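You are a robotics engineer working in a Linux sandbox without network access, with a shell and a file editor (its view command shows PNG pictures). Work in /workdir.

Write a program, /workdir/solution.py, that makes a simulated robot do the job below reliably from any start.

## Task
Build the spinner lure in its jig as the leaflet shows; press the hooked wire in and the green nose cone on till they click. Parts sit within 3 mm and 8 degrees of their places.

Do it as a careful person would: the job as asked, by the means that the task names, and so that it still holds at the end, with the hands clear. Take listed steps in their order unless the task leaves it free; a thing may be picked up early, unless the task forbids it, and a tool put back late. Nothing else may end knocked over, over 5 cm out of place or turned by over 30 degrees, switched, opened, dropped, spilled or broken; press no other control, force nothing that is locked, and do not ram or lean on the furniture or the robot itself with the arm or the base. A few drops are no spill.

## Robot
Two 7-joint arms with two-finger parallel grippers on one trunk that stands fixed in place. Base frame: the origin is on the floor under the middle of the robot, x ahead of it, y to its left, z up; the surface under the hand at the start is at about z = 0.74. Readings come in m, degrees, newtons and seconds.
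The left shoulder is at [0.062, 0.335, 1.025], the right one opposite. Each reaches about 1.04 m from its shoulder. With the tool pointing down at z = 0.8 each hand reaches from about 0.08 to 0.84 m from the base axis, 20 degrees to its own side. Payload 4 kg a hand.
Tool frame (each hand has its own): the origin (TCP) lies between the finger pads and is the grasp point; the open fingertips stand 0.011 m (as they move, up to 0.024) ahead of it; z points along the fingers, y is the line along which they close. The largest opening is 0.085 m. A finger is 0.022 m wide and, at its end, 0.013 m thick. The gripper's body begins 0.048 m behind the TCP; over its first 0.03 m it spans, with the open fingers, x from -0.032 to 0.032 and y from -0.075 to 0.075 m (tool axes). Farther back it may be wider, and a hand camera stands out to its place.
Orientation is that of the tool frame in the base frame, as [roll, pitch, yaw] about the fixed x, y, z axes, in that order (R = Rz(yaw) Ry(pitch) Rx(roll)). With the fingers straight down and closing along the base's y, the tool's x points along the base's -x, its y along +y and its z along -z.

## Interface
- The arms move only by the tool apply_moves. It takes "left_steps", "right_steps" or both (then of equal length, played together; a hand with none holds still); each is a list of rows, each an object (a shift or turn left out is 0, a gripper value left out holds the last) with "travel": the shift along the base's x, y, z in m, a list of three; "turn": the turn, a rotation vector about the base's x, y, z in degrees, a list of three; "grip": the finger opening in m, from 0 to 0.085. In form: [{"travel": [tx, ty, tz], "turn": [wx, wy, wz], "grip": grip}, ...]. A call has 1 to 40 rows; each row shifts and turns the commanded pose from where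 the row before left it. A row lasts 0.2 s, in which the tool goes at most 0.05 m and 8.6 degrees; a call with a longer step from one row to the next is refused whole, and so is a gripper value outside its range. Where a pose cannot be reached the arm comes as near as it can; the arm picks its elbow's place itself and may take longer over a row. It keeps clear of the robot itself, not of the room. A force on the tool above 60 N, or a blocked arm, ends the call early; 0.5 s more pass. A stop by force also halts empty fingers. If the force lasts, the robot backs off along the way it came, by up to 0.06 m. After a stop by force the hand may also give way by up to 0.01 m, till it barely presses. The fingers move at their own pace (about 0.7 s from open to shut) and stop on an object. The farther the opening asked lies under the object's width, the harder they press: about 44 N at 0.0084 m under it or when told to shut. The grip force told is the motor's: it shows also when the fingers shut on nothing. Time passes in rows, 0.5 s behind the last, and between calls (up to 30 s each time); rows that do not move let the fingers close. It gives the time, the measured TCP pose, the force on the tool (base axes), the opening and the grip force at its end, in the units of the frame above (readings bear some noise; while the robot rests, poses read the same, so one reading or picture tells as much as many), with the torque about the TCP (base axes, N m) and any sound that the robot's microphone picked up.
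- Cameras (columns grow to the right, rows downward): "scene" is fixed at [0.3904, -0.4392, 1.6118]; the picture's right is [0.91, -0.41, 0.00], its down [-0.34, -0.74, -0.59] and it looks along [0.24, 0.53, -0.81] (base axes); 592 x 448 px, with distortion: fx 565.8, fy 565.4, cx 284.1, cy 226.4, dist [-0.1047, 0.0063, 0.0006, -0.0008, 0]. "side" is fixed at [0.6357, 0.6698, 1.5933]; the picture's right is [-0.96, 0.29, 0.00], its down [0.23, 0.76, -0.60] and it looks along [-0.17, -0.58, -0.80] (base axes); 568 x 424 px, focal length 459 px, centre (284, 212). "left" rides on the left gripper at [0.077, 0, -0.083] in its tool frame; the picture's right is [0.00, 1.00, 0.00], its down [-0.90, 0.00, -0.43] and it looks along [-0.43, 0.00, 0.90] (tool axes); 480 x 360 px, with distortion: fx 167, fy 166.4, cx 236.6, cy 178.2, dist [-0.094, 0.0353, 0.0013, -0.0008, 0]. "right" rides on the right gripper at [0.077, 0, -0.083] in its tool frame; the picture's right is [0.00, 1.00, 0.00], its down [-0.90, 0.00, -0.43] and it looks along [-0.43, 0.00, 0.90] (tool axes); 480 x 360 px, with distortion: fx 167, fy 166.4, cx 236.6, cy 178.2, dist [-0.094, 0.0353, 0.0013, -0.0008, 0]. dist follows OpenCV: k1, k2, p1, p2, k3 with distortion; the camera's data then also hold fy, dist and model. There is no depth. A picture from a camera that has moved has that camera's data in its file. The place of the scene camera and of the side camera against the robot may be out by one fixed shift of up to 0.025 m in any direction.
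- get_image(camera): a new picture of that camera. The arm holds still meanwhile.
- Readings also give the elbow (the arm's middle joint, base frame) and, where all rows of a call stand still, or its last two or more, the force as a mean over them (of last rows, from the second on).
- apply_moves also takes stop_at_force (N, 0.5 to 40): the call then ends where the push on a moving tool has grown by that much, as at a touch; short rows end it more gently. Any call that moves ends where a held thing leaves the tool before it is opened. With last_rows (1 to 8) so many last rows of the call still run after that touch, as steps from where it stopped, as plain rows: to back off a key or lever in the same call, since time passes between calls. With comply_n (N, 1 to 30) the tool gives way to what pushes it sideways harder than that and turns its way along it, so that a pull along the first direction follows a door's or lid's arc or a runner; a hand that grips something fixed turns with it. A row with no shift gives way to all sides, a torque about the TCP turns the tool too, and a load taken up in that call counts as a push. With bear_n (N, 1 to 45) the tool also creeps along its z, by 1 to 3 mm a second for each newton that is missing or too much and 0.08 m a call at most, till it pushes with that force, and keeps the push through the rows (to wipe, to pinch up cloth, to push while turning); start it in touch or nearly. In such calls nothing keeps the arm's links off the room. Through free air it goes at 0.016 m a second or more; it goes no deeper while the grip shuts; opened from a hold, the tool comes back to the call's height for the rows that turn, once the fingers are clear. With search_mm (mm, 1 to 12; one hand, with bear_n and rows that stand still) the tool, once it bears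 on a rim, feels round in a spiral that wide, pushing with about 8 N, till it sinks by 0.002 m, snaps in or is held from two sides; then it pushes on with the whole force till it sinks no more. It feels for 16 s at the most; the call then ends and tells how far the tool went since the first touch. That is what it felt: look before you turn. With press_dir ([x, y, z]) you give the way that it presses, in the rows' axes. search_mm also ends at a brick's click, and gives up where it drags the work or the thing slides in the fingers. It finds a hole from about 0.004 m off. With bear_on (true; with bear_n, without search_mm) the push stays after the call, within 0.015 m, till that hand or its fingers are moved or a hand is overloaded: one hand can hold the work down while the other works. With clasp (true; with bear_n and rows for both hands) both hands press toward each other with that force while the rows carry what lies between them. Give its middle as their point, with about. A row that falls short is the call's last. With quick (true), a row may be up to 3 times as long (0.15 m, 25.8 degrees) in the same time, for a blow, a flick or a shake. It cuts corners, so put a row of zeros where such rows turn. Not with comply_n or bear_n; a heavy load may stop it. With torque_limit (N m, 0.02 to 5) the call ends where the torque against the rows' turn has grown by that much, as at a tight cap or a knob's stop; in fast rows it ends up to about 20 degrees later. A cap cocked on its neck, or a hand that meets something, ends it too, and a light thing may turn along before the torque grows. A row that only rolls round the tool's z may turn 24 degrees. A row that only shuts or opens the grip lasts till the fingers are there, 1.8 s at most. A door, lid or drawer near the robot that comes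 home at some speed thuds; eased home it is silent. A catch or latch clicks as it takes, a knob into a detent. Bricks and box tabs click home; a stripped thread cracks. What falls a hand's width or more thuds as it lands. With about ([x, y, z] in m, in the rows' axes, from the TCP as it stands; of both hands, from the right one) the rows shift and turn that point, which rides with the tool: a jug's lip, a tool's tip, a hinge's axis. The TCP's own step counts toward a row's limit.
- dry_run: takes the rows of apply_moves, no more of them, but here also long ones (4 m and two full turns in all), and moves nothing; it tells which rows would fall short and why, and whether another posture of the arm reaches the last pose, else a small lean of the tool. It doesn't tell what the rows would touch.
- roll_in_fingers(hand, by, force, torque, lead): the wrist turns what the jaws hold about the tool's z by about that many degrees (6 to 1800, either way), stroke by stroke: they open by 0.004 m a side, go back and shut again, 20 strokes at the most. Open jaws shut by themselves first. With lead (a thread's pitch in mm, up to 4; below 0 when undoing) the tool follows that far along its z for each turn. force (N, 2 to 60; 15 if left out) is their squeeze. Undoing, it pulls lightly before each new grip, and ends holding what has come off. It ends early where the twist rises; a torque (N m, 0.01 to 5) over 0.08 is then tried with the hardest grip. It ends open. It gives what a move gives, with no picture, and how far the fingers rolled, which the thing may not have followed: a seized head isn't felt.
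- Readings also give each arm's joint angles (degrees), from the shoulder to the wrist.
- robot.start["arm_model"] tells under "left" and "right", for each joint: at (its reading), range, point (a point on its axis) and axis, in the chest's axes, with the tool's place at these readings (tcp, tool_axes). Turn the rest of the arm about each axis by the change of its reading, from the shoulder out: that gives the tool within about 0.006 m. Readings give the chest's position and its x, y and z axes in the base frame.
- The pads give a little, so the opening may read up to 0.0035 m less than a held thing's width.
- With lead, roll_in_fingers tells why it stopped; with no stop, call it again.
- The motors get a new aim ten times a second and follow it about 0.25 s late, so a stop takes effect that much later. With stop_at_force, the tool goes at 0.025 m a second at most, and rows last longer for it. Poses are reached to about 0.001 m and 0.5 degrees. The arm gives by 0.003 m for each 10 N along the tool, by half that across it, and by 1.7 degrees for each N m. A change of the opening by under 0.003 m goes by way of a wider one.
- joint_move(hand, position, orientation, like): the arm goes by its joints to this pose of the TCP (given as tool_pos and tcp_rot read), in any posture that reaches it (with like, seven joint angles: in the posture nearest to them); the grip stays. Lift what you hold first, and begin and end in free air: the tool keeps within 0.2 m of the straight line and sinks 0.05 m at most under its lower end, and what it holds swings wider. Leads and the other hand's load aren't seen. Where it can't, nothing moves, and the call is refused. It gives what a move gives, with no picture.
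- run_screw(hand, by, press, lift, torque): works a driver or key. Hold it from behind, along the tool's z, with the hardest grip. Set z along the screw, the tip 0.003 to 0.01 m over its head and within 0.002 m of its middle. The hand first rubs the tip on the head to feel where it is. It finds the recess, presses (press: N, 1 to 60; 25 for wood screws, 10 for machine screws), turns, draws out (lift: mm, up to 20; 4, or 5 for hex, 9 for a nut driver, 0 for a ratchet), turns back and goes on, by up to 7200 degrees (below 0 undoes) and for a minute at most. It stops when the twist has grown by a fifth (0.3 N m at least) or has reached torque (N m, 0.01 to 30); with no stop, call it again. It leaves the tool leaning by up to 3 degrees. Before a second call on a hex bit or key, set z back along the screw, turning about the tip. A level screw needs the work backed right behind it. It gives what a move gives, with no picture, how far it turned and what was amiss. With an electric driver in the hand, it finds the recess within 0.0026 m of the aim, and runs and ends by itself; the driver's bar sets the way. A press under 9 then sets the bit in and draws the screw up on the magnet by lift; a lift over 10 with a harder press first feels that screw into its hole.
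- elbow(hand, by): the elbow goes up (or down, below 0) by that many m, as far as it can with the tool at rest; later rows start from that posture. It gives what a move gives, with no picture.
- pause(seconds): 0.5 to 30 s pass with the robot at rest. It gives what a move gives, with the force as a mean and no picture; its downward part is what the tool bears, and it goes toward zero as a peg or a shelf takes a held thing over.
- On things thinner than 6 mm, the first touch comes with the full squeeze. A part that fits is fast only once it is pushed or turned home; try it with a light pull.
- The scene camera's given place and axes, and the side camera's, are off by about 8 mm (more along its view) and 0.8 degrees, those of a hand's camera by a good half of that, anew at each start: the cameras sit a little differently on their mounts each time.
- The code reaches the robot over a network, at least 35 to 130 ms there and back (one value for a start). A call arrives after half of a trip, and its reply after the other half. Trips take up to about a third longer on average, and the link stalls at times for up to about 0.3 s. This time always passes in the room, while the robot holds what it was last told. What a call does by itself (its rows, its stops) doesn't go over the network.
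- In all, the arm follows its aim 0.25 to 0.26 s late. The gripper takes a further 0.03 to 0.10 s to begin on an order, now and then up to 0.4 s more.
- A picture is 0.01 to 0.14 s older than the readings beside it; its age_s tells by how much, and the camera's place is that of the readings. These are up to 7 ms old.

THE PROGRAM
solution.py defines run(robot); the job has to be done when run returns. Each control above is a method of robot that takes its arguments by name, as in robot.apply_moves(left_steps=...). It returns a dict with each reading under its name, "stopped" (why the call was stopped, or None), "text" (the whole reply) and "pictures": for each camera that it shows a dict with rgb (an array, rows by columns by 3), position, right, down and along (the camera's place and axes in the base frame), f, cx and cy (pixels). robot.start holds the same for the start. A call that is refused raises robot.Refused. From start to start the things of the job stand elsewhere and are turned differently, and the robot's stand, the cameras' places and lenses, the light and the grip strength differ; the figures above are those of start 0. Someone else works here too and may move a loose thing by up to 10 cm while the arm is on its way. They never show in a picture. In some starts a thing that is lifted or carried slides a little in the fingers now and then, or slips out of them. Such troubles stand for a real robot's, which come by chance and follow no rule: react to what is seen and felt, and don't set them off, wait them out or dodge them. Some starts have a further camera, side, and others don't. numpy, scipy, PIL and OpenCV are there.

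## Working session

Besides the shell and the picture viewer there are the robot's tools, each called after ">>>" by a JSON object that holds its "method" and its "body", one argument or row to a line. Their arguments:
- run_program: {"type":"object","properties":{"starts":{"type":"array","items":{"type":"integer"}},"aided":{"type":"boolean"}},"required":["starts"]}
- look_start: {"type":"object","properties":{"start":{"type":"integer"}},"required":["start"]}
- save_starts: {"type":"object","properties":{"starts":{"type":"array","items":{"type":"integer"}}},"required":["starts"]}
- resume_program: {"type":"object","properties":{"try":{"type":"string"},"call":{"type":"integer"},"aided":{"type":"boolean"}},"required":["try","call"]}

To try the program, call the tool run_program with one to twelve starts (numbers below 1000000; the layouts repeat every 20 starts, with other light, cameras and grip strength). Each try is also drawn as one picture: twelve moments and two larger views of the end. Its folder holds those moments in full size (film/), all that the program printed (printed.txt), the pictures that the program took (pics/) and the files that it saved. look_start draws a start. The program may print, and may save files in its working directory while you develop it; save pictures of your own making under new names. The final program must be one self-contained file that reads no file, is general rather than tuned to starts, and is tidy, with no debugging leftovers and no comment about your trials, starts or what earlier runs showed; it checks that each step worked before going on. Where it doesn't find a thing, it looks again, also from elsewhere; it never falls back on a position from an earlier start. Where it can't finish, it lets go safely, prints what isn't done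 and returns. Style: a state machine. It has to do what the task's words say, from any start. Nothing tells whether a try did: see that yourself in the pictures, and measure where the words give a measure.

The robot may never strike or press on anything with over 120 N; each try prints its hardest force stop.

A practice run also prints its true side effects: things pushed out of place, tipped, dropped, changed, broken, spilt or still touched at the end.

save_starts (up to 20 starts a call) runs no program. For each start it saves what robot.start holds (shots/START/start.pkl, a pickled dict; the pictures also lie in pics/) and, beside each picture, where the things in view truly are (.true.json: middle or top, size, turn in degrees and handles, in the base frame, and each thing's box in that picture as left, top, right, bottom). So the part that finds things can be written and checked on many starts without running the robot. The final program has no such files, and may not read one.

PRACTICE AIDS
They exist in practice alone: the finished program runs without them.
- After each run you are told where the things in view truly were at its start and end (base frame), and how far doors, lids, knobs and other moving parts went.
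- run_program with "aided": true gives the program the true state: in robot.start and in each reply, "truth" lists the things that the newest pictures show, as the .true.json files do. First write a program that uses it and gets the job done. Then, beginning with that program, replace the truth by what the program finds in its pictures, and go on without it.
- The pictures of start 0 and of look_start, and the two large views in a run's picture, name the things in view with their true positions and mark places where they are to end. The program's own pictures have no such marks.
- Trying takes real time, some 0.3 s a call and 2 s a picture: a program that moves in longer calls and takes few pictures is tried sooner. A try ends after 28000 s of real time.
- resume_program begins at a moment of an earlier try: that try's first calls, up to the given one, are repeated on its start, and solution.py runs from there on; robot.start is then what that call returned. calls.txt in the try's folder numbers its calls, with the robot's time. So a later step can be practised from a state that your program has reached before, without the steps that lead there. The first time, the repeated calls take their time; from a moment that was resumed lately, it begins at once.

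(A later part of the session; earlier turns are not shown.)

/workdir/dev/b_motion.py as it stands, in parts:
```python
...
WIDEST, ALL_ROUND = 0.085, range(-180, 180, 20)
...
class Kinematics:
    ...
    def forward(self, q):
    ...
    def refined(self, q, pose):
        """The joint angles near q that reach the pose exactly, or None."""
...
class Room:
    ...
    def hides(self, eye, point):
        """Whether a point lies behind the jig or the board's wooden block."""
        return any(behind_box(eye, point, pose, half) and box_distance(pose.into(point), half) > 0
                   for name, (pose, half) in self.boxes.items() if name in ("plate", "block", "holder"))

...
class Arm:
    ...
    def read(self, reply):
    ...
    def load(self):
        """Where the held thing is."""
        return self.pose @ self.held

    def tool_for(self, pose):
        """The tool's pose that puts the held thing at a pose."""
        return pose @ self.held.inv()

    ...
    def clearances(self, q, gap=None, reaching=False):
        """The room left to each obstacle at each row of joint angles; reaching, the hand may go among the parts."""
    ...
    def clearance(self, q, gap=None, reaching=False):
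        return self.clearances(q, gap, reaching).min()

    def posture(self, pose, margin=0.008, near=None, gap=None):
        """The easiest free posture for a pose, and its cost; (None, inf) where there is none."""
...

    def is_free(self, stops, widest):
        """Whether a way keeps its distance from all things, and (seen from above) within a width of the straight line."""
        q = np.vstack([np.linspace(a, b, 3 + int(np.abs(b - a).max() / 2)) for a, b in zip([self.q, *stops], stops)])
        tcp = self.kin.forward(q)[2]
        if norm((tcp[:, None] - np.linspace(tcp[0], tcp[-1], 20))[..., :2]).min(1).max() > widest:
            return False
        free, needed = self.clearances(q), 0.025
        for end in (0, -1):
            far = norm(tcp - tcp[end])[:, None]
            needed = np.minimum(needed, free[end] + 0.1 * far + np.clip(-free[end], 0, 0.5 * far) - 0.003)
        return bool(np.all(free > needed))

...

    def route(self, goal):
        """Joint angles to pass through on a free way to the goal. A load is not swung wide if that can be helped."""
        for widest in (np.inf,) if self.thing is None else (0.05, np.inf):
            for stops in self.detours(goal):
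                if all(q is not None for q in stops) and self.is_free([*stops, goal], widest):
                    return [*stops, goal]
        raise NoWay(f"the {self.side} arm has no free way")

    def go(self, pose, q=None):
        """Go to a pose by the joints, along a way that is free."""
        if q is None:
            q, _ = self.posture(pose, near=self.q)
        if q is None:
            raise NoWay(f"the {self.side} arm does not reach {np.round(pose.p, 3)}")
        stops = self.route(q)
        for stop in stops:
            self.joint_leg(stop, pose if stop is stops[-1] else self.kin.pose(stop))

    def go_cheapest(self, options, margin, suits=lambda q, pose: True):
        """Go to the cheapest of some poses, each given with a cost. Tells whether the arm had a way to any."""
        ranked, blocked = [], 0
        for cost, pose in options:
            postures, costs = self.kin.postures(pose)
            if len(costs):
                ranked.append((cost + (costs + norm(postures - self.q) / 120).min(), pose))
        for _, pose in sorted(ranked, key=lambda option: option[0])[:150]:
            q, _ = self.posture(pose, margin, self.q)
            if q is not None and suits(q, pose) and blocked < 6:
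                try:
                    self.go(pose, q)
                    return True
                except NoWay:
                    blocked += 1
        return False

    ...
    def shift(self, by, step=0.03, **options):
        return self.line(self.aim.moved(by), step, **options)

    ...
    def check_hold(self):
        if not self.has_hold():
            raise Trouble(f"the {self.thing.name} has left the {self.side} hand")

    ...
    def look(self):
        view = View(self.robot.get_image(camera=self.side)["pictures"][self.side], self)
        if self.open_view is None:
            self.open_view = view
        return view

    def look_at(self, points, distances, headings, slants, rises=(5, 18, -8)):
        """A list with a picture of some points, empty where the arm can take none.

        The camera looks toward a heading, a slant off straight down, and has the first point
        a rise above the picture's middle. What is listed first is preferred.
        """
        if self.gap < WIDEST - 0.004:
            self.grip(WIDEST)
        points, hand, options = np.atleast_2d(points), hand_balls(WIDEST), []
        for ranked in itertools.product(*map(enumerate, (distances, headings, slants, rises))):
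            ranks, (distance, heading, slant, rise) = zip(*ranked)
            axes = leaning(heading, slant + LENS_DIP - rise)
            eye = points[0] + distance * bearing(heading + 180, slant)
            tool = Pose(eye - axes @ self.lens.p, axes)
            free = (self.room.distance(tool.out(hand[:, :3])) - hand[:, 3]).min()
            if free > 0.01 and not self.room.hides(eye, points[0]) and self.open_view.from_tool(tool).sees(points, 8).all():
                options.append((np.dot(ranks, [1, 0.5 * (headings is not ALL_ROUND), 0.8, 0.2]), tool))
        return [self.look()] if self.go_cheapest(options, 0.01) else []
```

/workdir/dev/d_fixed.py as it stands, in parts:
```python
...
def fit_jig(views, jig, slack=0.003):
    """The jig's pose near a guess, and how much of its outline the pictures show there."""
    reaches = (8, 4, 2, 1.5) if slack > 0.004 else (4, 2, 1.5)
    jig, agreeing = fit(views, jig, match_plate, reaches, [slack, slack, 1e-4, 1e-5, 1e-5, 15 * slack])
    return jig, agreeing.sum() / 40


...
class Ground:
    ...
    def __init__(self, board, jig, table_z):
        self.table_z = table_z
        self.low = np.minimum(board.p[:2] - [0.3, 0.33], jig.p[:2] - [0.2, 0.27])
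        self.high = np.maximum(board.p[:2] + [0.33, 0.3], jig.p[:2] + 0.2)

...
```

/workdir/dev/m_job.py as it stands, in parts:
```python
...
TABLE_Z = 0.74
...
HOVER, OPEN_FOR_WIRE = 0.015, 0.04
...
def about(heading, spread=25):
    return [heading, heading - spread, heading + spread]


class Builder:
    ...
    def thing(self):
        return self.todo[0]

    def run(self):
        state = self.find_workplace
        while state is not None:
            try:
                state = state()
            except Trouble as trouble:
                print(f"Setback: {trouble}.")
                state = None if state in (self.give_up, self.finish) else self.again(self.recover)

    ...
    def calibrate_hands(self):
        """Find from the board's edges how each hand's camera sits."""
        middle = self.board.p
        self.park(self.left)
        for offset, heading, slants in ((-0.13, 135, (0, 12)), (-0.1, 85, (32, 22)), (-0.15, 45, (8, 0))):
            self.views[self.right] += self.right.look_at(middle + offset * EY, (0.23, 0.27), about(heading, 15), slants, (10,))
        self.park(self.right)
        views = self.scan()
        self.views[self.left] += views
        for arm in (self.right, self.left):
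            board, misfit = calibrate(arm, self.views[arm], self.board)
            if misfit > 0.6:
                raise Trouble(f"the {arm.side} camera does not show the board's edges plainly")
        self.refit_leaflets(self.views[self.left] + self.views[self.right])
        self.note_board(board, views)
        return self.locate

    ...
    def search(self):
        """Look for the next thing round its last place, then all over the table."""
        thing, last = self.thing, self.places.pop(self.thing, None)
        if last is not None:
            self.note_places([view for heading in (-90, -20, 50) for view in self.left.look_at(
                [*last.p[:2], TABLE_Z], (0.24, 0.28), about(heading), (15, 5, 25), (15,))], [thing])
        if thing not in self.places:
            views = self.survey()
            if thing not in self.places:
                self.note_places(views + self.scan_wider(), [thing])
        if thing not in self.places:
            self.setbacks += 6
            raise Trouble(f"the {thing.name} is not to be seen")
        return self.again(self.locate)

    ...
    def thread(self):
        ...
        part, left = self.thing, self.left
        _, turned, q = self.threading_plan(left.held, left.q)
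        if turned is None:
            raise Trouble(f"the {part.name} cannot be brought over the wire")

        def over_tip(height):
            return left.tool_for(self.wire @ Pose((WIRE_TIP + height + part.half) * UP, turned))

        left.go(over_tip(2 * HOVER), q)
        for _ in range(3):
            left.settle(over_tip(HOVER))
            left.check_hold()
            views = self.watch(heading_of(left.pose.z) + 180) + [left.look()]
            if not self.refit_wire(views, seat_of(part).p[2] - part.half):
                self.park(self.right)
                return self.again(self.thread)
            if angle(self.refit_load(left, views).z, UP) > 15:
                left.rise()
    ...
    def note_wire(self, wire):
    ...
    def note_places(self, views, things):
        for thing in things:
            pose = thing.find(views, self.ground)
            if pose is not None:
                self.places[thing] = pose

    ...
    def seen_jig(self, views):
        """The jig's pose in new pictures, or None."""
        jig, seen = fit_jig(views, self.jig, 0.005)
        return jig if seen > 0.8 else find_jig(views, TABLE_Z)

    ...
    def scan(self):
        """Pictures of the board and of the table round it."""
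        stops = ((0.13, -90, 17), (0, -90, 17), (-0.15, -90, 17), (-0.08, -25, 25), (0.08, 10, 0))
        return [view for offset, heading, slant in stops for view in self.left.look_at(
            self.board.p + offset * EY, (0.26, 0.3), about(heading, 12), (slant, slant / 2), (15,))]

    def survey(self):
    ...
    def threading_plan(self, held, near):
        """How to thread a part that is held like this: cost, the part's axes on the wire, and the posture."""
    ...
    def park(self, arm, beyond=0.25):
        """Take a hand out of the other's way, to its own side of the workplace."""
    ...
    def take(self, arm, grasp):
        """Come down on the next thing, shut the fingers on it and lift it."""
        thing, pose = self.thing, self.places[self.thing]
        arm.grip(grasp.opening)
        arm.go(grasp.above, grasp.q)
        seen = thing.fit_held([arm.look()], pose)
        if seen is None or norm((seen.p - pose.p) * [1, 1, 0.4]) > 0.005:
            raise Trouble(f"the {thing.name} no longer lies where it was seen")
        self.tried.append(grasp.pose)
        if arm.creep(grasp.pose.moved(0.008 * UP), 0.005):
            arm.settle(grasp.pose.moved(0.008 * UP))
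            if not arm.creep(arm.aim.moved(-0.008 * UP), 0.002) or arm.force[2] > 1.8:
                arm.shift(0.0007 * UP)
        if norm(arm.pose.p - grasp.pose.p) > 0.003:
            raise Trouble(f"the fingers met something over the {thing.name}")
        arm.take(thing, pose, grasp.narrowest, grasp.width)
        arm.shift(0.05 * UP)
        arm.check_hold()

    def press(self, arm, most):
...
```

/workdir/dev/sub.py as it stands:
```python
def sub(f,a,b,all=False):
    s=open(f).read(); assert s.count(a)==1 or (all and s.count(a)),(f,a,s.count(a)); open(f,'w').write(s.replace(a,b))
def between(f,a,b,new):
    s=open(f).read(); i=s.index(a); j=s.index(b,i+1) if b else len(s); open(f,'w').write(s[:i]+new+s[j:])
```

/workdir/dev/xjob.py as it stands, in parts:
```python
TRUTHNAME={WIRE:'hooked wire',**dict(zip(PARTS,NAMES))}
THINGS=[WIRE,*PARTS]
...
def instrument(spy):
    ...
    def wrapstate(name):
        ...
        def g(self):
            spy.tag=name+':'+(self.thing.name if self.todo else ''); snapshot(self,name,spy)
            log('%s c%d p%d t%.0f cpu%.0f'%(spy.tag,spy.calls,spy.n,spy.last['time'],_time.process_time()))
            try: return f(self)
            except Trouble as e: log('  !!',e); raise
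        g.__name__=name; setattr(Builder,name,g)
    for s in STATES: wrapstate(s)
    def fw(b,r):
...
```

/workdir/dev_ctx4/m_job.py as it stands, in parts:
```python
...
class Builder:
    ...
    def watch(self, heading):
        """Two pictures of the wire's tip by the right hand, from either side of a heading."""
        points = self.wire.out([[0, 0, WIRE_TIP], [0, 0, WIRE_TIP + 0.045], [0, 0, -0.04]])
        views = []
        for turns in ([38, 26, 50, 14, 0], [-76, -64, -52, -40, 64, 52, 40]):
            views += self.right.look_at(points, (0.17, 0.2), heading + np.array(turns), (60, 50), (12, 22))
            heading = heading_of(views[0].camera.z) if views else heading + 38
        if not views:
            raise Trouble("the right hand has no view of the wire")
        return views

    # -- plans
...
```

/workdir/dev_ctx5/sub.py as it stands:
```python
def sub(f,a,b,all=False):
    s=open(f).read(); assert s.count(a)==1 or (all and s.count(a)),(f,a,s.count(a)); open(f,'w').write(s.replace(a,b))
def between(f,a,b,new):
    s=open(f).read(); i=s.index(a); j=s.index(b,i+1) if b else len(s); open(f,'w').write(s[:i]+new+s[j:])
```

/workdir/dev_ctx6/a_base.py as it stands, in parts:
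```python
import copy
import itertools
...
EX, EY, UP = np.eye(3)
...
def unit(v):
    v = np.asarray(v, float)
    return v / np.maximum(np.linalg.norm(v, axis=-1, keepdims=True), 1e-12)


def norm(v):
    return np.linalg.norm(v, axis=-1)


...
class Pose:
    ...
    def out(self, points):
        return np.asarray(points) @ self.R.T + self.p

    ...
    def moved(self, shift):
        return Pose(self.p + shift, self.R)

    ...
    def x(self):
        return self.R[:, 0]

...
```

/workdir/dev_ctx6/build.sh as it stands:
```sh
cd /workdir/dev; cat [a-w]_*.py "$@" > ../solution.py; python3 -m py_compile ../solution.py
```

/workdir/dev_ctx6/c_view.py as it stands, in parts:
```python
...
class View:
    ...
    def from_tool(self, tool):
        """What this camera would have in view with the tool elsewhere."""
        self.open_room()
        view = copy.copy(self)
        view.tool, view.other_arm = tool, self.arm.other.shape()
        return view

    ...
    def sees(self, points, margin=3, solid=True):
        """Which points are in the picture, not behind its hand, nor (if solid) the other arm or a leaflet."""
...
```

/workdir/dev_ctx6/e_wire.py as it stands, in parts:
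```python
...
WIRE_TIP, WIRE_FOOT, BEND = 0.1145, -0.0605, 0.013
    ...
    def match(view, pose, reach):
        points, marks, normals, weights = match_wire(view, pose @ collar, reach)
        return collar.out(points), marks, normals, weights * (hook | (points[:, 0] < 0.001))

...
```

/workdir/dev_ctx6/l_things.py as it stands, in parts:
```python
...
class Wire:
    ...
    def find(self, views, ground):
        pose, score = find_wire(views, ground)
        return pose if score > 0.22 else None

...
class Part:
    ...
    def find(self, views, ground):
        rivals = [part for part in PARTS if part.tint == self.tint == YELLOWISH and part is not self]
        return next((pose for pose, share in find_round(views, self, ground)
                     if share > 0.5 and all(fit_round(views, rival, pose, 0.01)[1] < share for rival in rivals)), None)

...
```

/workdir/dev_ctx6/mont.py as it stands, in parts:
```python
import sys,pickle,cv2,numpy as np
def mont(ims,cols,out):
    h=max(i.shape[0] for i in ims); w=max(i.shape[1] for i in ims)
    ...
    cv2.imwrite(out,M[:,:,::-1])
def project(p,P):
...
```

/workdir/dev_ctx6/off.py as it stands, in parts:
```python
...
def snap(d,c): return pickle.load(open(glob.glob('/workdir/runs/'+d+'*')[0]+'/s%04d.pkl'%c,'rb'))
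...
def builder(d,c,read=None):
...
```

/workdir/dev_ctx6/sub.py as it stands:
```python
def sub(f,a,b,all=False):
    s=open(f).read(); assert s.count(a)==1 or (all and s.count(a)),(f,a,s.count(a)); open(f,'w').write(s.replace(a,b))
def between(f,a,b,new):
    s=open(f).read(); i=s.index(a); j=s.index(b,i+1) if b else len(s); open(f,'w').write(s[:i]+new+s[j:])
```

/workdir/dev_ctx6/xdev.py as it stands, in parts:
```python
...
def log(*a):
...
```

View /workdir/runs/025_start20/film.png

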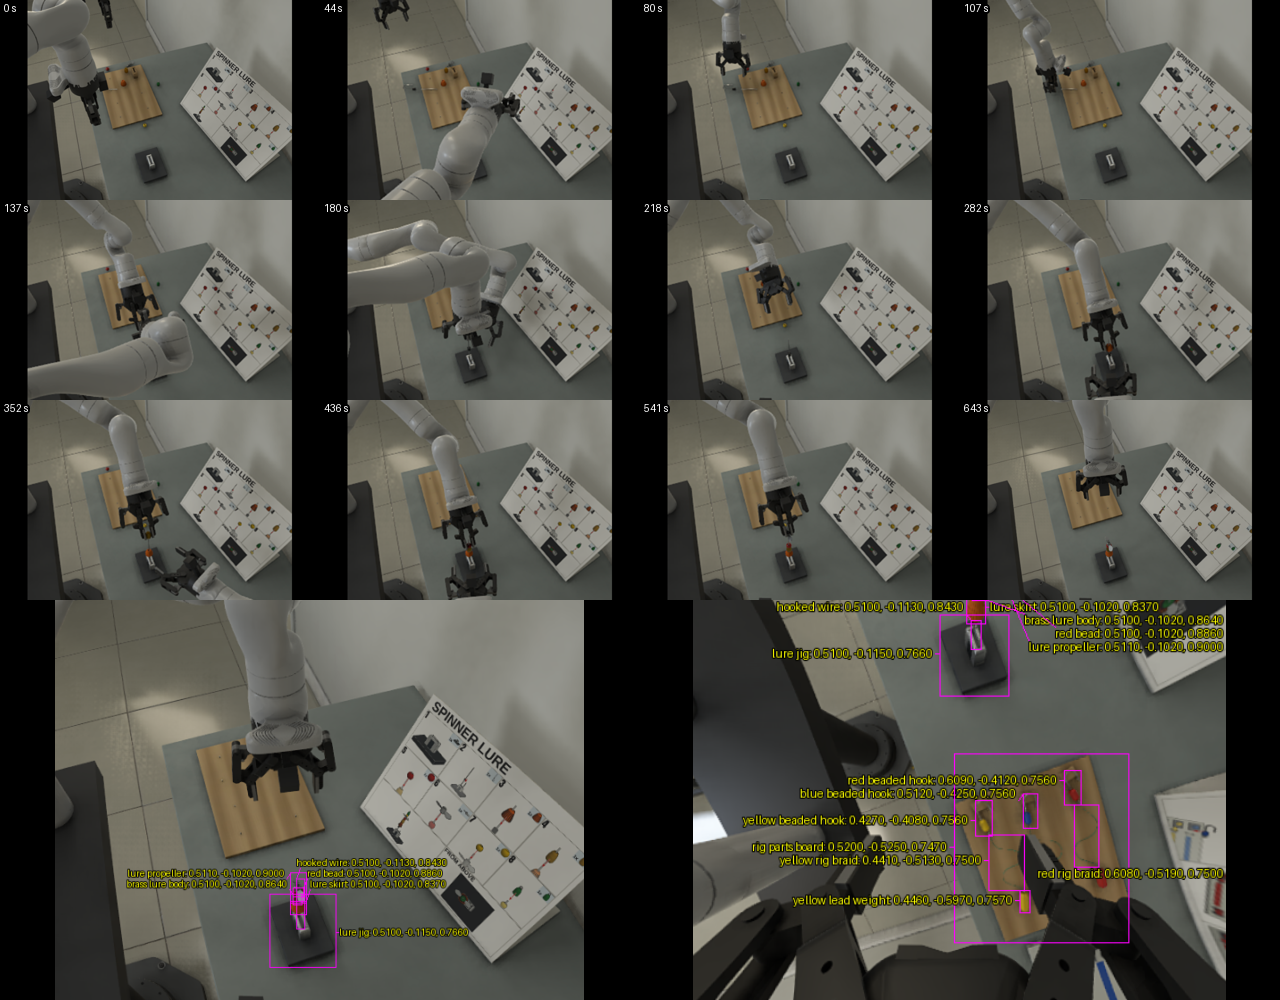

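```bash
cd /workdir/dev; cat > /tmp/t1.py <<'E'
exec(open('/workdir/dev/off.py').read())
import re
n=0
for d in sorted(glob.glob('/workdir/runs/0[12][0-9]_*')):
    r=os.path.basename(d)
    if r<'017' or r[:3] in('018','019','022','023') or not os.path.exists(d+'/log.txt'): continue
    n+=1; L=open(d+'/log.txt').read().split('\n'); st=''
    for i,l in enumerate(L):
        if re.match('[a-z]',l): st=l
        if '!!' in l and ('left the' in l):
            nxt=[x for x in L[i:] if re.match('[a-z_]+:',x)]
            c=[int(x.split(' c')[-2].split()[0]) for x in nxt]
            S=snap(r,c[0]); name=TRUTHNAME[next(t for t in THINGS if t.name==st.split(':')[1].rsplit(' c',2)[0])]
            k=next((j for j,x in enumerate(nxt) if x.startswith(('pick','give'))),len(nxt)-1); T=snap(r,c[k])['truth']; J=np.array(T['lure jig']['centre'])
            side='right' if 'right' in l else 'left'
            hand=np.array(S['read'][side+'_tool_pos']) if 'read' in S else np.zeros(3)
            print(r,st.split(' c')[0][:18].ljust(18),'hand',np.round((hand-[*J[:2],.74])*100),'ended',np.round((np.array(T[name]['centre'])-[*J[:2],.74])*100),T[name]['tilt'],nxt[k][:4])
print(n)
E
python3 /tmp/t1.py
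```

```text
017_start20 thread:nose        hand [ 8. 21. 18.] ended [18. 25.  1.] 90 pick
020_start20 thread:propeller   hand [ 3. 30. 18.] ended [ 4. 36.  2.] 0 pick
020_start48 pick:hooked wire   hand [-13.  24.   8.] ended [-11.  26.   1.] 94 pick
021_start51 thread:red bead    hand [-4. 32. 15.] ended [16. 21.  1.] 43 pick
021_start51 thread:red bead    hand [12. 16. 20.] ended [25. 18.  1.] 122 pick
021_start52 thread:brass body  hand [15. 21. 12.] ended [20. 20.  1.] 90 pick
021_start58 thread:red bead    hand [-0.  6. 26.] ended [-1. 12.  1.] 180 pick
024_start70 thread:yellow bead hand [ 0.  2. 23.] ended [22. 12.  1.] 136 pick
024_start70 thread:nose        hand [ 8. 21. 20.] ended [ 7. 24.  2.] 90 pick
024_start70 thread:nose        hand [ 7. 19. 13.] ended [3. 7. 1.] 90 pick
024_start76 thread:propeller   hand [10. 12. 18.] ended [15. 26.  1.] 0 pick
024_start77 thread:nose        hand [14. 41.  8.] ended [18. 48.  1.] 0 pick
025_start20 thread:yellow bead hand [ 0.  4. 28.] ended [-32.  -5. -73.] 0 sear
025_start51 thread:orange skir hand [12. 20. 18.] ended [18. 34.  1.] 0 pick
025_start51 thread:brass body  hand [-9. 37. 16.] ended [-9. 40.  2.] 0 pick
025_start51 thread:red bead    hand [ 0.  2. 28.] ended [ 10. -22.   1.] 0 sear
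025_start70 thread:brass body  hand [ 1.  5. 26.] ended [6. 1. 1.] 90 sear
025_start80 thread:nose        hand [ 4. 10. 25.] ended [19.  6.  1.] 98 pick
025_start81 thread:propeller   hand [ 2. 11. 20.] ended [15.  8.  1.] 85 pick
31
```

```bash
cd /workdir/dev; python3 - <<'E'
exec(open('/workdir/dev/sub.py').read())
f='m_job.py'
sub('b_motion.py','''            if free > 0.01 and not self.room.hides(eye, points[0]) and self.open_view.from_tool(tool).sees(points, 8).all():
                options.append((np.dot(ranks, [1, 0.5 * (headings is not ALL_ROUND), 0.8, 0.2]), tool))
''','''            if free > 0.01 and self.open_view.from_tool(tool).sees(points, 8).all():
                cost = np.dot(ranks, [1, 0.5 * (headings is not ALL_ROUND), 0.8, 0.2]) + 4 * self.room.hides(eye, points[0])
                options.append((cost, tool))
''')
sub('d_fixed.py','jig.p[:2] - [0.2, 0.27])','jig.p[:2] - [0.2, 0.255])')
sub(f,'''            self.park(self.right)
        if min(board_sides''','''            self.park(self.right)
        if not views:
            return self.search
        if min(board_sides''')
sub(f,'''[*last.p[:2], TABLE_Z], (0.24, 0.28), about(heading)''','''[*last.p[:2], TABLE_Z], (0.24, 0.28, 0.33), about(heading)''')
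sub(f,'''        for thing in things:
            pose = thing.find(views, self.ground)
''','''        for thing in things:
            pose = thing.find(views, self.ground) if views else None
''')
sub(f,'''        return [view for offset, heading, slant in stops for view in self.left.look_at(
            self.board.p + offset * EY, (0.26, 0.3), about(heading, 12), (slant, slant / 2), (15,))]
''','''        return [view for offset, heading, slant in stops for view in self.left.look_at(
            self.board.p + offset * EY, (0.26, 0.3), about(heading, 12), (slant, slant / 2), (15,))] or [self.left.look()]
''')
sub(f,'''        jig, seen = fit_jig(views, self.jig, 0.005)
''','''        if not views:
            return None
        jig, seen = fit_jig(views, self.jig, 0.005)
''')
sub(f,'''        left.go(over_tip(2 * HOVER), q)
''','''        left.carry(over_tip(2 * HOVER), q)
''')
sub(f,'''        arm.shift(0.05 * UP)
        arm.check_hold()
''','''        arm.shift(0.06 * UP)
        arm.check_hold()
''')
sub('b_motion.py','''    def go_cheapest(self''','''    def carry(self, pose, q):
        """Take a small load to a pose, keeping it low over the table for the level part of the way."""
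        goal = (pose @ self.held).p
        way = (self.load.p - goal) * [1, 1, 0]
        if norm(way) > 0.15:
            low = pose.moved(0.11 * unit(way) + (self.room.table_z + 0.08 - goal[2]) * UP)
            low_q, _ = self.posture(low, 0.015, q)
            if low_q is not None and np.abs(low_q - q).max() < 50:
                with contextlib.suppress(NoWay):
                    self.go(low, low_q)
        self.go(pose, q)

    def go_cheapest(self''')
sub('a_base.py','import copy','import contextlib\nimport copy')
E
cat > /tmp/t1.py <<'E'
exec(open('/workdir/dev/off.py').read())
import re
for d in sorted(glob.glob('/workdir/runs/02[45]_*'))[:9]:
    r=os.path.basename(d); L=open(d+'/log.txt').read().split('\n'); out=[]
    for i,l in enumerate(L):
        if l.startswith('thread:') and 'gap' in L[i-1]:
            b,T=builder(r,int(l.split(' c')[-2].split()[0])); left=b.left; b.room.boxes.pop('lure',0); b.room.boxes.pop('tip',0); b.note_wire(b.wire)
            moves=[]
            def jm(hand,position,like,orientation,R=left.robot):
                moves.append((np.array(position),np.array(like))); R.r=dict(R.r); R.r[hand+'_tool_pos']=position; R.r[hand+'_tcp_rot']=orientation; R.r[hand+'_joint angles']=like; return R.r
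            left.robot.joint_move=jm
            left.pose=left.pose.moved(.01*UP); left.q=left.kin.refined(left.q,left.pose); q0=left.q
            _,turned,q=b.threading_plan(left.held,left.q)
            left.carry(left.tool_for(b.wire@Pose((WIRE_TIP+.03+b.thing.half)*UP,turned)),q)
            qs=[q0]+[m[1] for m in moves]
            out.append('/'.join('%.0f'%(100*(left.kin.forward(np.linspace(a,c,9))[2][:,2].max()-.74)) for a,c in zip(qs,qs[1:])))
    print(r,out)
E
python3 /tmp/t1.py
```

```text
024_start51 ['21/25', '17/21/25/25', '17/21/25/25', '27', '29/29', '28/28', '13/13/13/13/11/26/26', '10/13/28/28']
024_start70 ['13/13/12/28/28', '10/10/10/9/13/28/28', '13/13/13/28/28', '10/10/10/10/17/20/24/25', '10/13/28/28', '14/14/14/14/15/12/27/27', '27', '13/13/13/28/28', '14/14/13/28/28']
024_start73 ['28/28', '29/29', '21/25/29/29', '28/28', '28/28', '28/28']
024_start76 ['13/29/29', '29/29', '21/25', '29/29', '29/29', '29/29', '29/29']
024_start77 ['9/9/12/28/28', '13/13/16/20/24/25', '10/10/13/28/28', '13/13/24/25', '13/13/13/28/28', '9/10/13/28/28', '13/13/13/13/13/28/28']
024_start79 ['28/28', '21/26/29/29', '13/13/13/28/28', '13/13/24/25', '29/29', '28/28']
025_start20 ['10/13/28/28', '10/9/28/28', '13/13/13/28/28', '14/14/14/14/14/14/24/25', '10/13/28/28']
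025_start51 ['13/13/12/28/28', '13/13/13/28/28', '17/21/25/25', '29/29', '17/21/25/25', '28', '31/31/31/29']
025_start70 ['13/13/13/28/28', '10/12/28/28']
```

```bash
cd /workdir/dev; python3 - <<'E'
exec(open('/workdir/dev/sub.py').read())
f='b_motion.py'
sub(f,'def is_free(self, stops, widest):','def is_free(self, stops, widest, margin):')
sub(f,'''"""Whether a way keeps its distance from all things,''','''"""Whether a way keeps a margin to all things,''')
sub(f,'free, needed = self.clearances(q), 0.025','free, needed = self.clearances(q), margin')
sub(f,'def route(self, goal):','def route(self, goal, margin):')
sub(f,'self.is_free([*stops, goal], widest)','self.is_free([*stops, goal], widest, margin)')
sub(f,'def go(self, pose, q=None):','def go(self, pose, q=None, margin=0.025):')
sub(f,'stops = self.route(q)','stops = self.route(q, margin)')
sub(f,'''            low_q, _ = self.posture(low, 0.015, q)
            if low_q is not None and np.abs(low_q - q).max() < 50:
                with contextlib.suppress(NoWay):
                    self.go(low, low_q)
''','''            low_q = self.kin.refined(q, low)
            print('      ',np.round(way,2),None if low_q is None else (np.round(self.clearances(low_q)[0]*1000),np.round(np.abs(low_q - q).max())))
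            if low_q is not None and self.clearance(low_q) > 0.012:
                with contextlib.suppress(NoWay):
                    self.go(low, low_q, 0.012)
''')
E
sed -i 's/\[:9\]:/[2:4]:/' /tmp/t1.py; python3 /tmp/t1.py
```

```text
       [ 0.03  0.41 -0.  ] (array([312., 243.,  66.,  74.,  82.,  26., 212., 407.,  89., 202.,  82.,  79.]), np.float64(48.0))
       [ 0.1   0.33 -0.  ] (array([307., 240.,  65.,  74.,  80.,  25., 191., 402.,  95., 204.,  77.,  78.]), np.float64(44.0))
       [ 0.08  0.41 -0.  ] (array([308., 241.,  72.,  82.,  84.,  32., 204., 408.,  96., 205.,  80.,  80.]), np.float64(45.0))
       [ 0.    0.32 -0.  ] (array([311., 243.,  72.,  73.,  71.,  32., 222., 412.,  85., 207.,  67.,  77.,  71.]), np.float64(48.0))
       [-0.16  0.28 -0.  ] (array([301., 190.,  73.,  74.,  78.,  33., 271., 382., 107., 235.,  73.,  79.,  70.]), np.float64(48.0))
       [ 0.1   0.54 -0.  ] (array([310., 243.,  68.,  79.,  83.,  28., 203., 404.,  94., 203.,  80.,  80.,  69.]), np.float64(48.0))
024_start73 ['11/13/28/28', '11/13/28/28', '10/10/13/28/28', '10/12/17/20/24/25', '9/11/17/20/24/25', '14/13/28/28']
       [-0.13  0.45 -0.  ] (array([313., 218.,  66.,  73.,  79.,  26., 249.,  91., 217.,  77.,  77.]), np.float64(38.0))
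       [ 0.15  0.2  -0.  ] (array([295., 230.,  65.,  66.,  72.,  25., 170., 102., 216.,  70.,  77.]), np.float64(35.0))
       [-0.09  0.53 -0.  ] (array([312., 230.,  71.,  82.,  85.,  31., 240.,  96., 212.,  80.,  81.]), np.float64(39.0))
       [ 0.16  0.26 -0.  ] (array([296., 230.,  72.,  67.,  69.,  32., 179.,  95., 215.,  66.,  78.,  69.]), np.float64(35.0))
       [ 0.15  0.25 -0.  ] (array([295., 230.,  72.,  67.,  69.,  32., 179.,  95., 216.,  67.,  78.,  69.]), np.float64(35.0))
       [-0.01  0.23 -0.  ] (array([311., 236.,  72.,  84.,  86.,  32., 229.,  96., 208.,  81.,  81.,  71.]), np.float64(39.0))
       [ 0.02  0.21 -0.  ] (array([310., 235.,  69.,  80.,  82.,  29., 210.,  94., 204.,  79.,  80.,  70.]), np.float64(27.0))
024_start76 ['9/10/16/20/24/25', '10/12/28/28', '9/10/13/28/28', '10/24/25', '10/24/25', '11/13/28/28', '10/13/28/28']
```

```bash
cd /workdir/dev; sed -i "/print('      ',np.round(way,2)/d" b_motion.py; python3 - <<'E'
exec(open('/workdir/dev/sub.py').read())
sub('m_job.py','''            except Trouble as trouble:
                print(f"Setback''','''            except (Trouble, ValueError, cv2.error) as trouble:
                print(f"Setback''')
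sub('xjob.py',"except Trouble as e: log('  !!',e); raise","except Trouble as e: log('  !!',e); raise\n            except Exception:\n                import traceback; log('  !! Error',traceback.format_exc()); raise")
E
sh build.sh xdev.py xjob.py; grep -n "def carry" -A14 b_motion.py
```

```text
311:    def carry(self, pose, q):
312-        """Take a small load to a pose, keeping it low over the table for the level part of the way."""
313-        goal = (pose @ self.held).p
314-        way = (self.load.p - goal) * [1, 1, 0]
315-        if norm(way) > 0.15:
316-            low = pose.moved(0.11 * unit(way) + (self.room.table_z + 0.08 - goal[2]) * UP)
317-            low_q = self.kin.refined(q, low)
318-            if low_q is not None and self.clearance(low_q) > 0.012:
319-                with contextlib.suppress(NoWay):
320-                    self.go(low, low_q, 0.012)
321-        self.go(pose, q)
322-
323-    def go_cheapest(self, options, margin, suits=lambda q, pose: True):
324-        """Go to the cheapest of some poses, each given with a cost. Tells whether the arm had a way to any."""
325-        ranked, blocked = [], 0
```

>>> {"method": "run_program", "body": {
  "starts": [70,51,20,83,84,85,86,87],
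  "aided": true
}}

```text
start 70: the program ran to its end; ended at 697 s after 397 calls; force stops 0; side effects: none; picture: runs/026_start70/film.png
truly, at the start (base frame, m): lure skirt middle [0.663, 0.026, 0.753], turned -14.0 degrees; brass lure body middle [0.521, 0.086, 0.763], turned -129.0 degrees; red bead middle [0.368, 0.216, 0.747], turned 113.0 degrees; lure propeller middle [0.47, 0.125, 0.756], turned -8.0 degrees; yellow bead middle [0.623, 0.046, 0.755], turned -93.0 degrees; hooked wire middle [0.676, 0.301, 0.746], turned -34.0 degrees; nose cone middle [0.667, 0.174, 0.754], turned -54.0 degrees; lure jig middle [0.51, -0.215, 0.766], turned -90.0 degrees; lure parts board middle [0.52, 0.145, 0.761], turned -90.0 degrees; lure leaflet middle [0.851, -0.034, 0.873], turned -104.0 degrees; red beaded hook middle [0.609, -0.512, 0.756], turned -76.0 degrees; yellow beaded hook middle [0.427, -0.508, 0.756], turned -82.0 degrees; blue beaded hook middle [0.512, -0.525, 0.756], turned -96.0 degrees
truly, at the end (base frame, m): lure skirt middle [0.511, -0.201, 0.837], turned -103.0 degrees; brass lure body middle [0.511, -0.2, 0.864], turned -105.0 degrees; red bead middle [0.511, -0.2, 0.885], turned 158.0 degrees; lure propeller middle [0.511, -0.2, 0.9], turned 92.0 degrees; yellow bead middle [0.51, -0.2, 0.913], turned -87.0 degrees; hooked wire middle [0.511, -0.211, 0.843], turned -88.0 degrees; nose cone middle [0.511, -0.2, 0.935], turned -87.0 degrees; yellow beaded hook middle [0.427, -0.508, 0.756], turned -82.0 degrees; blue beaded hook middle [0.512, -0.525, 0.756], turned -96.0 degrees; yellow rig braid middle [0.441, -0.613, 0.75]; rig parts board middle [0.52, -0.625, 0.747], turned -90.0 degrees; red beaded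 hook middle [0.609, -0.512, 0.756], turned -76.0 degrees; yellow lead weight middle [0.446, -0.697, 0.757], turned -104.0 degrees; red rig braid middle [0.608, -0.619, 0.75]; lure jig middle [0.511, -0.213, 0.766], turned -88.0 degrees; lure parts board middle [0.52, 0.145, 0.761], turned -90.0 degrees
The hooked wire is in place.
The orange skirt is in place.
The brass body is in place.
The red bead is in place.
The propeller is in place.
The yellow bead is in place.
The nose cone is in place.
The lure is built.

start 51: the program ran to its end; ended at 2056 s after 947 calls; force stops 0; side effects: none; picture: runs/026_start51/film.png
truly, at the start (base frame, m): lure skirt middle [0.593, 0.202, 0.753], turned -178.0 degrees; brass lure body middle [0.28, 0.266, 0.754], turned 154.0 degrees; red bead middle [0.351, 0.178, 0.757], turned 11.0 degrees; lure propeller middle [0.52, 0.124, 0.756], turned 168.0 degrees; yellow bead middle [0.522, -0.028, 0.748], turned 69.0 degrees; hooked wire middle [0.408, -0.016, 0.748], turned 111.0 degrees; nose cone middle [0.391, 0.055, 0.763], turned 36.0 degrees; lure jig middle [0.41, -0.215, 0.766], turned -90.0 degrees; lure parts board middle [0.42, 0.145, 0.761], turned -90.0 degrees; red beaded hook middle [0.509, -0.512, 0.756], turned -76.0 degrees; lure leaflet middle [0.758, 0.029, 0.873], turned -79.0 degrees; blue beaded hook middle [0.412, -0.526, 0.756], turned -96.0 degrees; yellow beaded hook middle [0.327, -0.508, 0.756], turned -82.0 degrees
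truly, at the end (base frame, m): lure skirt middle [0.41, -0.202, 0.837], turned 151.0 degrees; brass lure body middle [0.41, -0.202, 0.864], turned 108.0 degrees; red bead middle [0.41, -0.201, 0.886], turned 161.0 degrees; lure propeller middle [0.41, -0.202, 0.9], turned 92.0 degrees; yellow bead middle [0.51, 0.313, 0.748], turned -119.0 degrees; hooked wire middle [0.41, -0.213, 0.843], turned -91.0 degrees; nose cone middle [0.603, -0.003, 0.747], turned 113.0 degrees; blue beaded hook middle [0.412, -0.526, 0.756], turned -96.0 degrees; yellow beaded hook middle [0.327, -0.508, 0.756], turned -82.0 degrees; red beaded hook middle [0.509, -0.512, 0.756], turned -76.0 degrees; yellow rig braid middle [0.341, -0.613, 0.75]; blue rig braid middle [0.421, -0.628, 0.75]; rig parts board middle [0.42, -0.625, 0.747], turned -90.0 degrees; red rig braid middle [0.508, -0.619, 0.75]; yellow lead weight middle [0.346, -0.697, 0.757], turned -104.0 degrees; lure jig middle [0.41, -0.215, 0.766], turned -90.0 degrees
The hooked wire is in place.
The orange skirt is in place.
Setback: the left arm was stopped: stopped (left hand): the held thing left the tool; the commanded pose is now the measured one.
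The brass body is in place.
Setback: the left arm was stopped: stopped (left hand): the held thing left the tool; the commanded pose is now the measured one.
The red bead is in place.
The propeller is in place.
Setback: the yellow bead no longer lies where it was seen.
Setback: the yellow bead no longer lies where it was seen.
Setback: the yellow bead does not go onto the wire.
Setback: the yellow bead is not to be seen.
Not done: fitting the yellow bead, fitting the nose cone.

start 20: the program ran to its end; ended at 923 s after 508 calls; force stops 0; side effects: none; picture: runs/026_start20/film.png
truly, at the start (base frame, m): lure skirt middle [0.514, 0.304, 0.762], turned -109.0 degrees; brass lure body middle [0.547, 0.376, 0.763], turned 143.0 degrees; red bead middle [0.463, 0.431, 0.747], turned 52.0 degrees; lure propeller middle [0.577, 0.426, 0.747], turned -157.0 degrees; yellow bead middle [0.542, 0.058, 0.746], turned -83.0 degrees; hooked wire middle [0.404, 0.323, 0.75], turned 66.0 degrees; nose cone middle [0.669, 0.253, 0.754], turned -156.0 degrees; lure parts board middle [0.52, 0.245, 0.761], turned -90.0 degrees; lure jig middle [0.51, -0.115, 0.766], turned -90.0 degrees
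truly, at the end (base frame, m): lure skirt middle [0.51, -0.102, 0.837], turned -108.0 degrees; brass lure body middle [0.51, -0.102, 0.864], turned 134.0 degrees; red bead middle [0.51, -0.102, 0.885], turned 52.0 degrees; lure propeller middle [0.51, -0.102, 0.9], turned 91.0 degrees; yellow bead middle [0.51, -0.102, 0.913], turned -69.0 degrees; hooked wire middle [0.51, -0.113, 0.843], turned -90.0 degrees; nose cone middle [0.51, -0.102, 0.935], turned 91.0 degrees; yellow beaded hook middle [0.427, -0.408, 0.756], turned -82.0 degrees; blue beaded hook middle [0.512, -0.425, 0.756], turned -96.0 degrees; yellow rig braid middle [0.441, -0.513, 0.75]; rig parts board middle [0.52, -0.525, 0.747], turned -90.0 degrees; red beaded hook middle [0.609, -0.412, 0.756], turned -76.0 degrees; yellow lead weight middle [0.446, -0.597, 0.757], turned -104.0 degrees; red rig braid middle [0.608, -0.519, 0.75]; lure jig middle [0.51, -0.115, 0.766], turned -90.0 degrees; lure parts board middle [0.52, 0.245, 0.761], turned -90.0 degrees
The hooked wire is in place.
The orange skirt is in place.
Setback: the brass body has left the left hand.
The brass body is in place.
The red bead is in place.
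Setback: the left arm was stopped: stopped (left hand): the held thing left the tool; the commanded pose is now the measured one.
The propeller is in place.
The yellow bead is in place.
The nose cone is in place.
The lure is built.

start 83: the program ran to its end; ended at 1073 s after 562 calls; force stops 0; side effects: none; picture: runs/026_start83/film.png
truly, at the start (base frame, m): lure skirt middle [0.538, -0.019, 0.762], turned 43.0 degrees; brass lure body middle [0.378, 0.131, 0.754], turned -48.0 degrees; red bead middle [0.72, 0.135, 0.747], turned 40.0 degrees; lure propeller middle [0.432, 0.183, 0.756], turned -138.0 degrees; yellow bead middle [0.366, 0.083, 0.746], turned -94.0 degrees; hooked wire middle [0.601, -0.049, 0.749], turned 178.0 degrees; nose cone middle [0.36, 0.048, 0.754], turned -117.0 degrees; lure jig middle [0.51, -0.265, 0.766], turned -90.0 degrees; lure parts board middle [0.529, 0.093, 0.761], turned -88.0 degrees; lure leaflet middle [0.825, -0.134, 0.873], turned -89.0 degrees
truly, at the end (base frame, m): lure skirt middle [0.51, -0.251, 0.837], turned 57.0 degrees; brass lure body middle [0.51, -0.251, 0.864], turned -4.0 degrees; red bead middle [0.51, -0.251, 0.885], turned 26.0 degrees; lure propeller middle [0.51, -0.251, 0.9], turned -90.0 degrees; yellow bead middle [0.51, -0.252, 0.913], turned -49.0 degrees; hooked wire middle [0.51, -0.262, 0.843], turned -88.0 degrees; nose cone middle [0.51, -0.251, 0.935], turned -89.0 degrees; yellow beaded hook middle [0.427, -0.558, 0.756], turned -82.0 degrees; blue beaded hook middle [0.513, -0.575, 0.756], turned -96.0 degrees; yellow rig braid middle [0.441, -0.663, 0.75]; blue rig braid middle [0.521, -0.678, 0.75]; rig parts board middle [0.52, -0.675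, 0.747], turned -90.0 degrees; red beaded hook middle [0.609, -0.562, 0.756], turned -76.0 degrees; yellow lead weight middle [0.446, -0.747, 0.757], turned -104.0 degrees; red rig braid middle [0.608, -0.669, 0.75]; lure jig middle [0.51, -0.264, 0.766], turned -90.0 degrees
Setback: the left arm was stopped: stopped (left hand): the held thing left the tool; the commanded pose is now the measured one.
Setback: the hooked wire has left the left hand.
Setback: the hooked wire no longer lies where it was seen.
Setback: the hooked wire no longer lies where it was seen.
Setback: the hooked wire has left the left hand.
The hooked wire is in place.
The orange skirt is in place.
The brass body is in place.
The red bead is in place.
The propeller is in place.
The yellow bead is in place.
The nose cone is in place.
The lure is built.

start 84: the program ran to its end; ended at 735 s after 424 calls; force stops 0; side effects: none; picture: runs/026_start84/film.png
truly, at the start (base frame, m): lure skirt middle [0.568, 0.237, 0.753], turned -2.0 degrees; brass lure body middle [0.364, 0.116, 0.763], turned -128.0 degrees; red bead middle [0.426, 0.162, 0.756], turned 111.0 degrees; lure propeller middle [0.27, 0.312, 0.747], turned 83.0 degrees; yellow bead middle [0.492, 0.082, 0.755], turned -21.0 degrees; hooked wire middle [0.519, 0.322, 0.751], turned -116.0 degrees; nose cone middle [0.62, 0.093, 0.754], turned 43.0 degrees; lure jig middle [0.41, -0.165, 0.766], turned -90.0 degrees; lure parts board middle [0.42, 0.195, 0.761], turned -90.0 degrees; lure leaflet middle [0.798, 0.029, 0.873], turned -87.0 degrees
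truly, at the end (base frame, m): lure skirt middle [0.41, -0.151, 0.837], turned -1.0 degrees; brass lure body middle [0.41, -0.152, 0.864], turned -74.0 degrees; red bead middle [0.41, -0.152, 0.885], turned 127.0 degrees; lure propeller middle [0.41, -0.152, 0.9], turned 92.0 degrees; yellow bead middle [0.41, -0.151, 0.913], turned -11.0 degrees; hooked wire middle [0.411, -0.162, 0.843], turned -88.0 degrees; nose cone middle [0.41, -0.151, 0.935], turned -86.0 degrees; blue beaded hook middle [0.412, -0.476, 0.756], turned -96.0 degrees; yellow beaded hook middle [0.327, -0.458, 0.756], turned -82.0 degrees; red beaded hook middle [0.509, -0.462, 0.756], turned -76.0 degrees; yellow rig braid middle [0.341, -0.563, 0.75]; blue rig braid middle [0.421, -0.578, 0.75]; rig parts board middle [0.42, -0.575, 0.747], turned -90.0 degrees; yellow lead weight middle [0.346, -0.647, 0.757], turned -104.0 degrees; lure jig middle [0.411, -0.164, 0.766], turned -89.0 degrees; lure parts board middle [0.42, 0.164, 0.761], turned -94.0 degrees
The hooked wire is in place.
The orange skirt is in place.
The brass body is in place.
The red bead is in place.
The propeller is in place.
The yellow bead is in place.
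The nose cone is in place.
The lure is built.

start 85: the program ran to its end; ended at 1553 s after 809 calls; force stops 0; side effects: none; picture: runs/026_start85/film.png
truly, at the start (base frame, m): lure skirt middle [0.312, 0.182, 0.762], turned -126.0 degrees; brass lure body middle [0.536, -0.003, 0.754], turned 161.0 degrees; red bead middle [0.562, 0.155, 0.747], turned -139.0 degrees; lure propeller middle [0.453, 0.021, 0.747], turned 157.0 degrees; yellow bead middle [0.338, 0.395, 0.746], turned -105.0 degrees; hooked wire middle [0.515, 0.375, 0.743], turned 85.0 degrees; nose cone middle [0.378, 0.081, 0.763], turned -142.0 degrees; lure jig middle [0.41, -0.165, 0.766], turned -90.0 degrees; lure leaflet middle [0.738, 0.035, 0.873], turned -78.0 degrees; lure parts board middle [0.42, 0.195, 0.761], turned -90.0 degrees
truly, at the end (base frame, m): lure skirt middle [0.41, -0.152, 0.837], turned -67.0 degrees; brass lure body middle [0.41, -0.152, 0.864], turned 165.0 degrees; red bead middle [0.411, -0.152, 0.886], turned -164.0 degrees; lure propeller middle [0.569, 0.097, 0.747], turned 125.0 degrees; yellow bead middle [0.338, 0.395, 0.746], turned -105.0 degrees; hooked wire middle [0.41, -0.163, 0.843], turned -91.0 degrees; nose cone middle [0.378, 0.081, 0.763], turned -142.0 degrees; lure leaflet middle [0.738, 0.035, 0.873], turned -78.0 degrees; lure parts board middle [0.42, 0.195, 0.761], turned -90.0 degrees; lure jig middle [0.41, -0.165, 0.766], turned -90.0 degrees; blue beaded hook middle [0.412, -0.476, 0.756], turned -96.0 degrees; yellow beaded hook middle [0.327, -0.458, 0.756], turned -82.0 degrees; red beaded hook middle [0.509, -0.462, 0.756], turned -76.0 degrees; yellow rig braid middle [0.341, -0.563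, 0.75]; blue rig braid middle [0.421, -0.578, 0.75]; rig parts board middle [0.42, -0.575, 0.747], turned -90.0 degrees
The hooked wire is in place.
The orange skirt is in place.
The brass body is in place.
The red bead is in place.
Setback: the left arm was stopped: stopped (left hand): the held thing left the tool; the commanded pose is now the measured one.
Not done: fitting the propeller, fitting the yellow bead, fitting the nose cone.

start 86: the program ran to its end; ended at 669 s after 405 calls; force stops 0; side effects: none; picture: runs/026_start86/film.png
truly, at the start (base frame, m): lure skirt middle [0.541, 0.057, 0.762], turned 57.0 degrees; brass lure body middle [0.399, -0.001, 0.754], turned -40.0 degrees; red bead middle [0.661, 0.22, 0.747], turned -72.0 degrees; lure propeller middle [0.569, 0.349, 0.747], turned 0.0 degrees; yellow bead middle [0.378, 0.292, 0.746], turned -53.0 degrees; hooked wire middle [0.396, 0.184, 0.749], turned 92.0 degrees; nose cone middle [0.525, 0.183, 0.763], turned 84.0 degrees; lure jig middle [0.51, -0.215, 0.766], turned -90.0 degrees; lure parts board middle [0.52, 0.145, 0.761], turned -90.0 degrees
truly, at the end (base frame, m): lure skirt middle [0.509, -0.202, 0.837], turned 79.0 degrees; brass lure body middle [0.51, -0.202, 0.864], turned 37.0 degrees; red bead middle [0.51, -0.202, 0.885], turned -57.0 degrees; lure propeller middle [0.51, -0.202, 0.9], turned -88.0 degrees; yellow bead middle [0.51, -0.202, 0.913], turned -9.0 degrees; hooked wire middle [0.51, -0.213, 0.843], turned -88.0 degrees; nose cone middle [0.51, -0.202, 0.935], turned 89.0 degrees; yellow beaded hook middle [0.427, -0.508, 0.756], turned -82.0 degrees; blue beaded hook middle [0.512, -0.526, 0.756], turned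 -96.0 degrees; yellow rig braid middle [0.44, -0.613, 0.75]; rig parts board middle [0.52, -0.625, 0.747], turned -90.0 degrees; red beaded hook middle [0.609, -0.512, 0.756], turned -76.0 degrees; yellow lead weight middle [0.446, -0.697, 0.757], turned -104.0 degrees; red rig braid middle [0.608, -0.619, 0.75]; lure jig middle [0.51, -0.215, 0.766], turned -90.0 degrees; lure parts board middle [0.52, 0.145, 0.761], turned -90.0 degrees
The hooked wire is in place.
The orange skirt is in place.
The brass body is in place.
The red bead is in place.
The propeller is in place.
The yellow bead is in place.
The nose cone is in place.
The lure is built.

start 87: the program ran to its end; ended at 619 s after 378 calls; force stops 0; side effects: none; picture: runs/026_start87/film.png
truly, at the start (base frame, m): lure skirt middle [0.66, 0.365, 0.753], turned -12.0 degrees; brass lure body middle [0.684, 0.184, 0.754], turned 88.0 degrees; red bead middle [0.504, 0.23, 0.756], turned 83.0 degrees; lure propeller middle [0.525, 0.052, 0.756], turned 43.0 degrees; yellow bead middle [0.488, 0.144, 0.755], turned 120.0 degrees; hooked wire middle [0.495, 0.349, 0.75], turned -174.0 degrees; nose cone middle [0.392, 0.043, 0.754], turned -1.0 degrees; lure jig middle [0.51, -0.165, 0.766], turned -90.0 degrees; lure parts board middle [0.52, 0.195, 0.761], turned -90.0 degrees; lure leaflet middle [0.802, -0.103, 0.873], turned -86.0 degrees
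truly, at the end (base frame, m): lure skirt middle [0.51, -0.152, 0.837], turned -13.0 degrees; brass lure body middle [0.51, -0.152, 0.864], turned 73.0 degrees; red bead middle [0.511, -0.152, 0.885], turned 98.0 degrees; lure propeller middle [0.51, -0.152, 0.9], turned 92.0 degrees; yellow bead middle [0.51, -0.152, 0.913], turned 135.0 degrees; hooked wire middle [0.51, -0.163, 0.843], turned -90.0 degrees; nose cone middle [0.51, -0.152, 0.935], turned 91.0 degrees; yellow beaded hook middle [0.427, -0.458, 0.756], turned -82.0 degrees; blue beaded hook middle [0.512, -0.476, 0.756], turned -96.0 degrees; yellow rig braid middle [0.44, -0.563, 0.75]; blue rig braid middle [0.52, -0.578, 0.75]; rig parts board middle [0.52, -0.575, 0.747], turned -90.0 degrees; red beaded hook middle [0.609, -0.462, 0.756], turned -76.0 degrees; yellow lead weight middle [0.446, -0.647, 0.757], turned -104.0 degrees; red rig braid middle [0.608, -0.569, 0.75]; lure jig middle [0.51, -0.165, 0.766], turned -90.0 degrees
The hooked wire is in place.
The orange skirt is in place.
The brass body is in place.
The red bead is in place.
The propeller is in place.
The yellow bead is in place.
The nose cone is in place.
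The lure is built.
```

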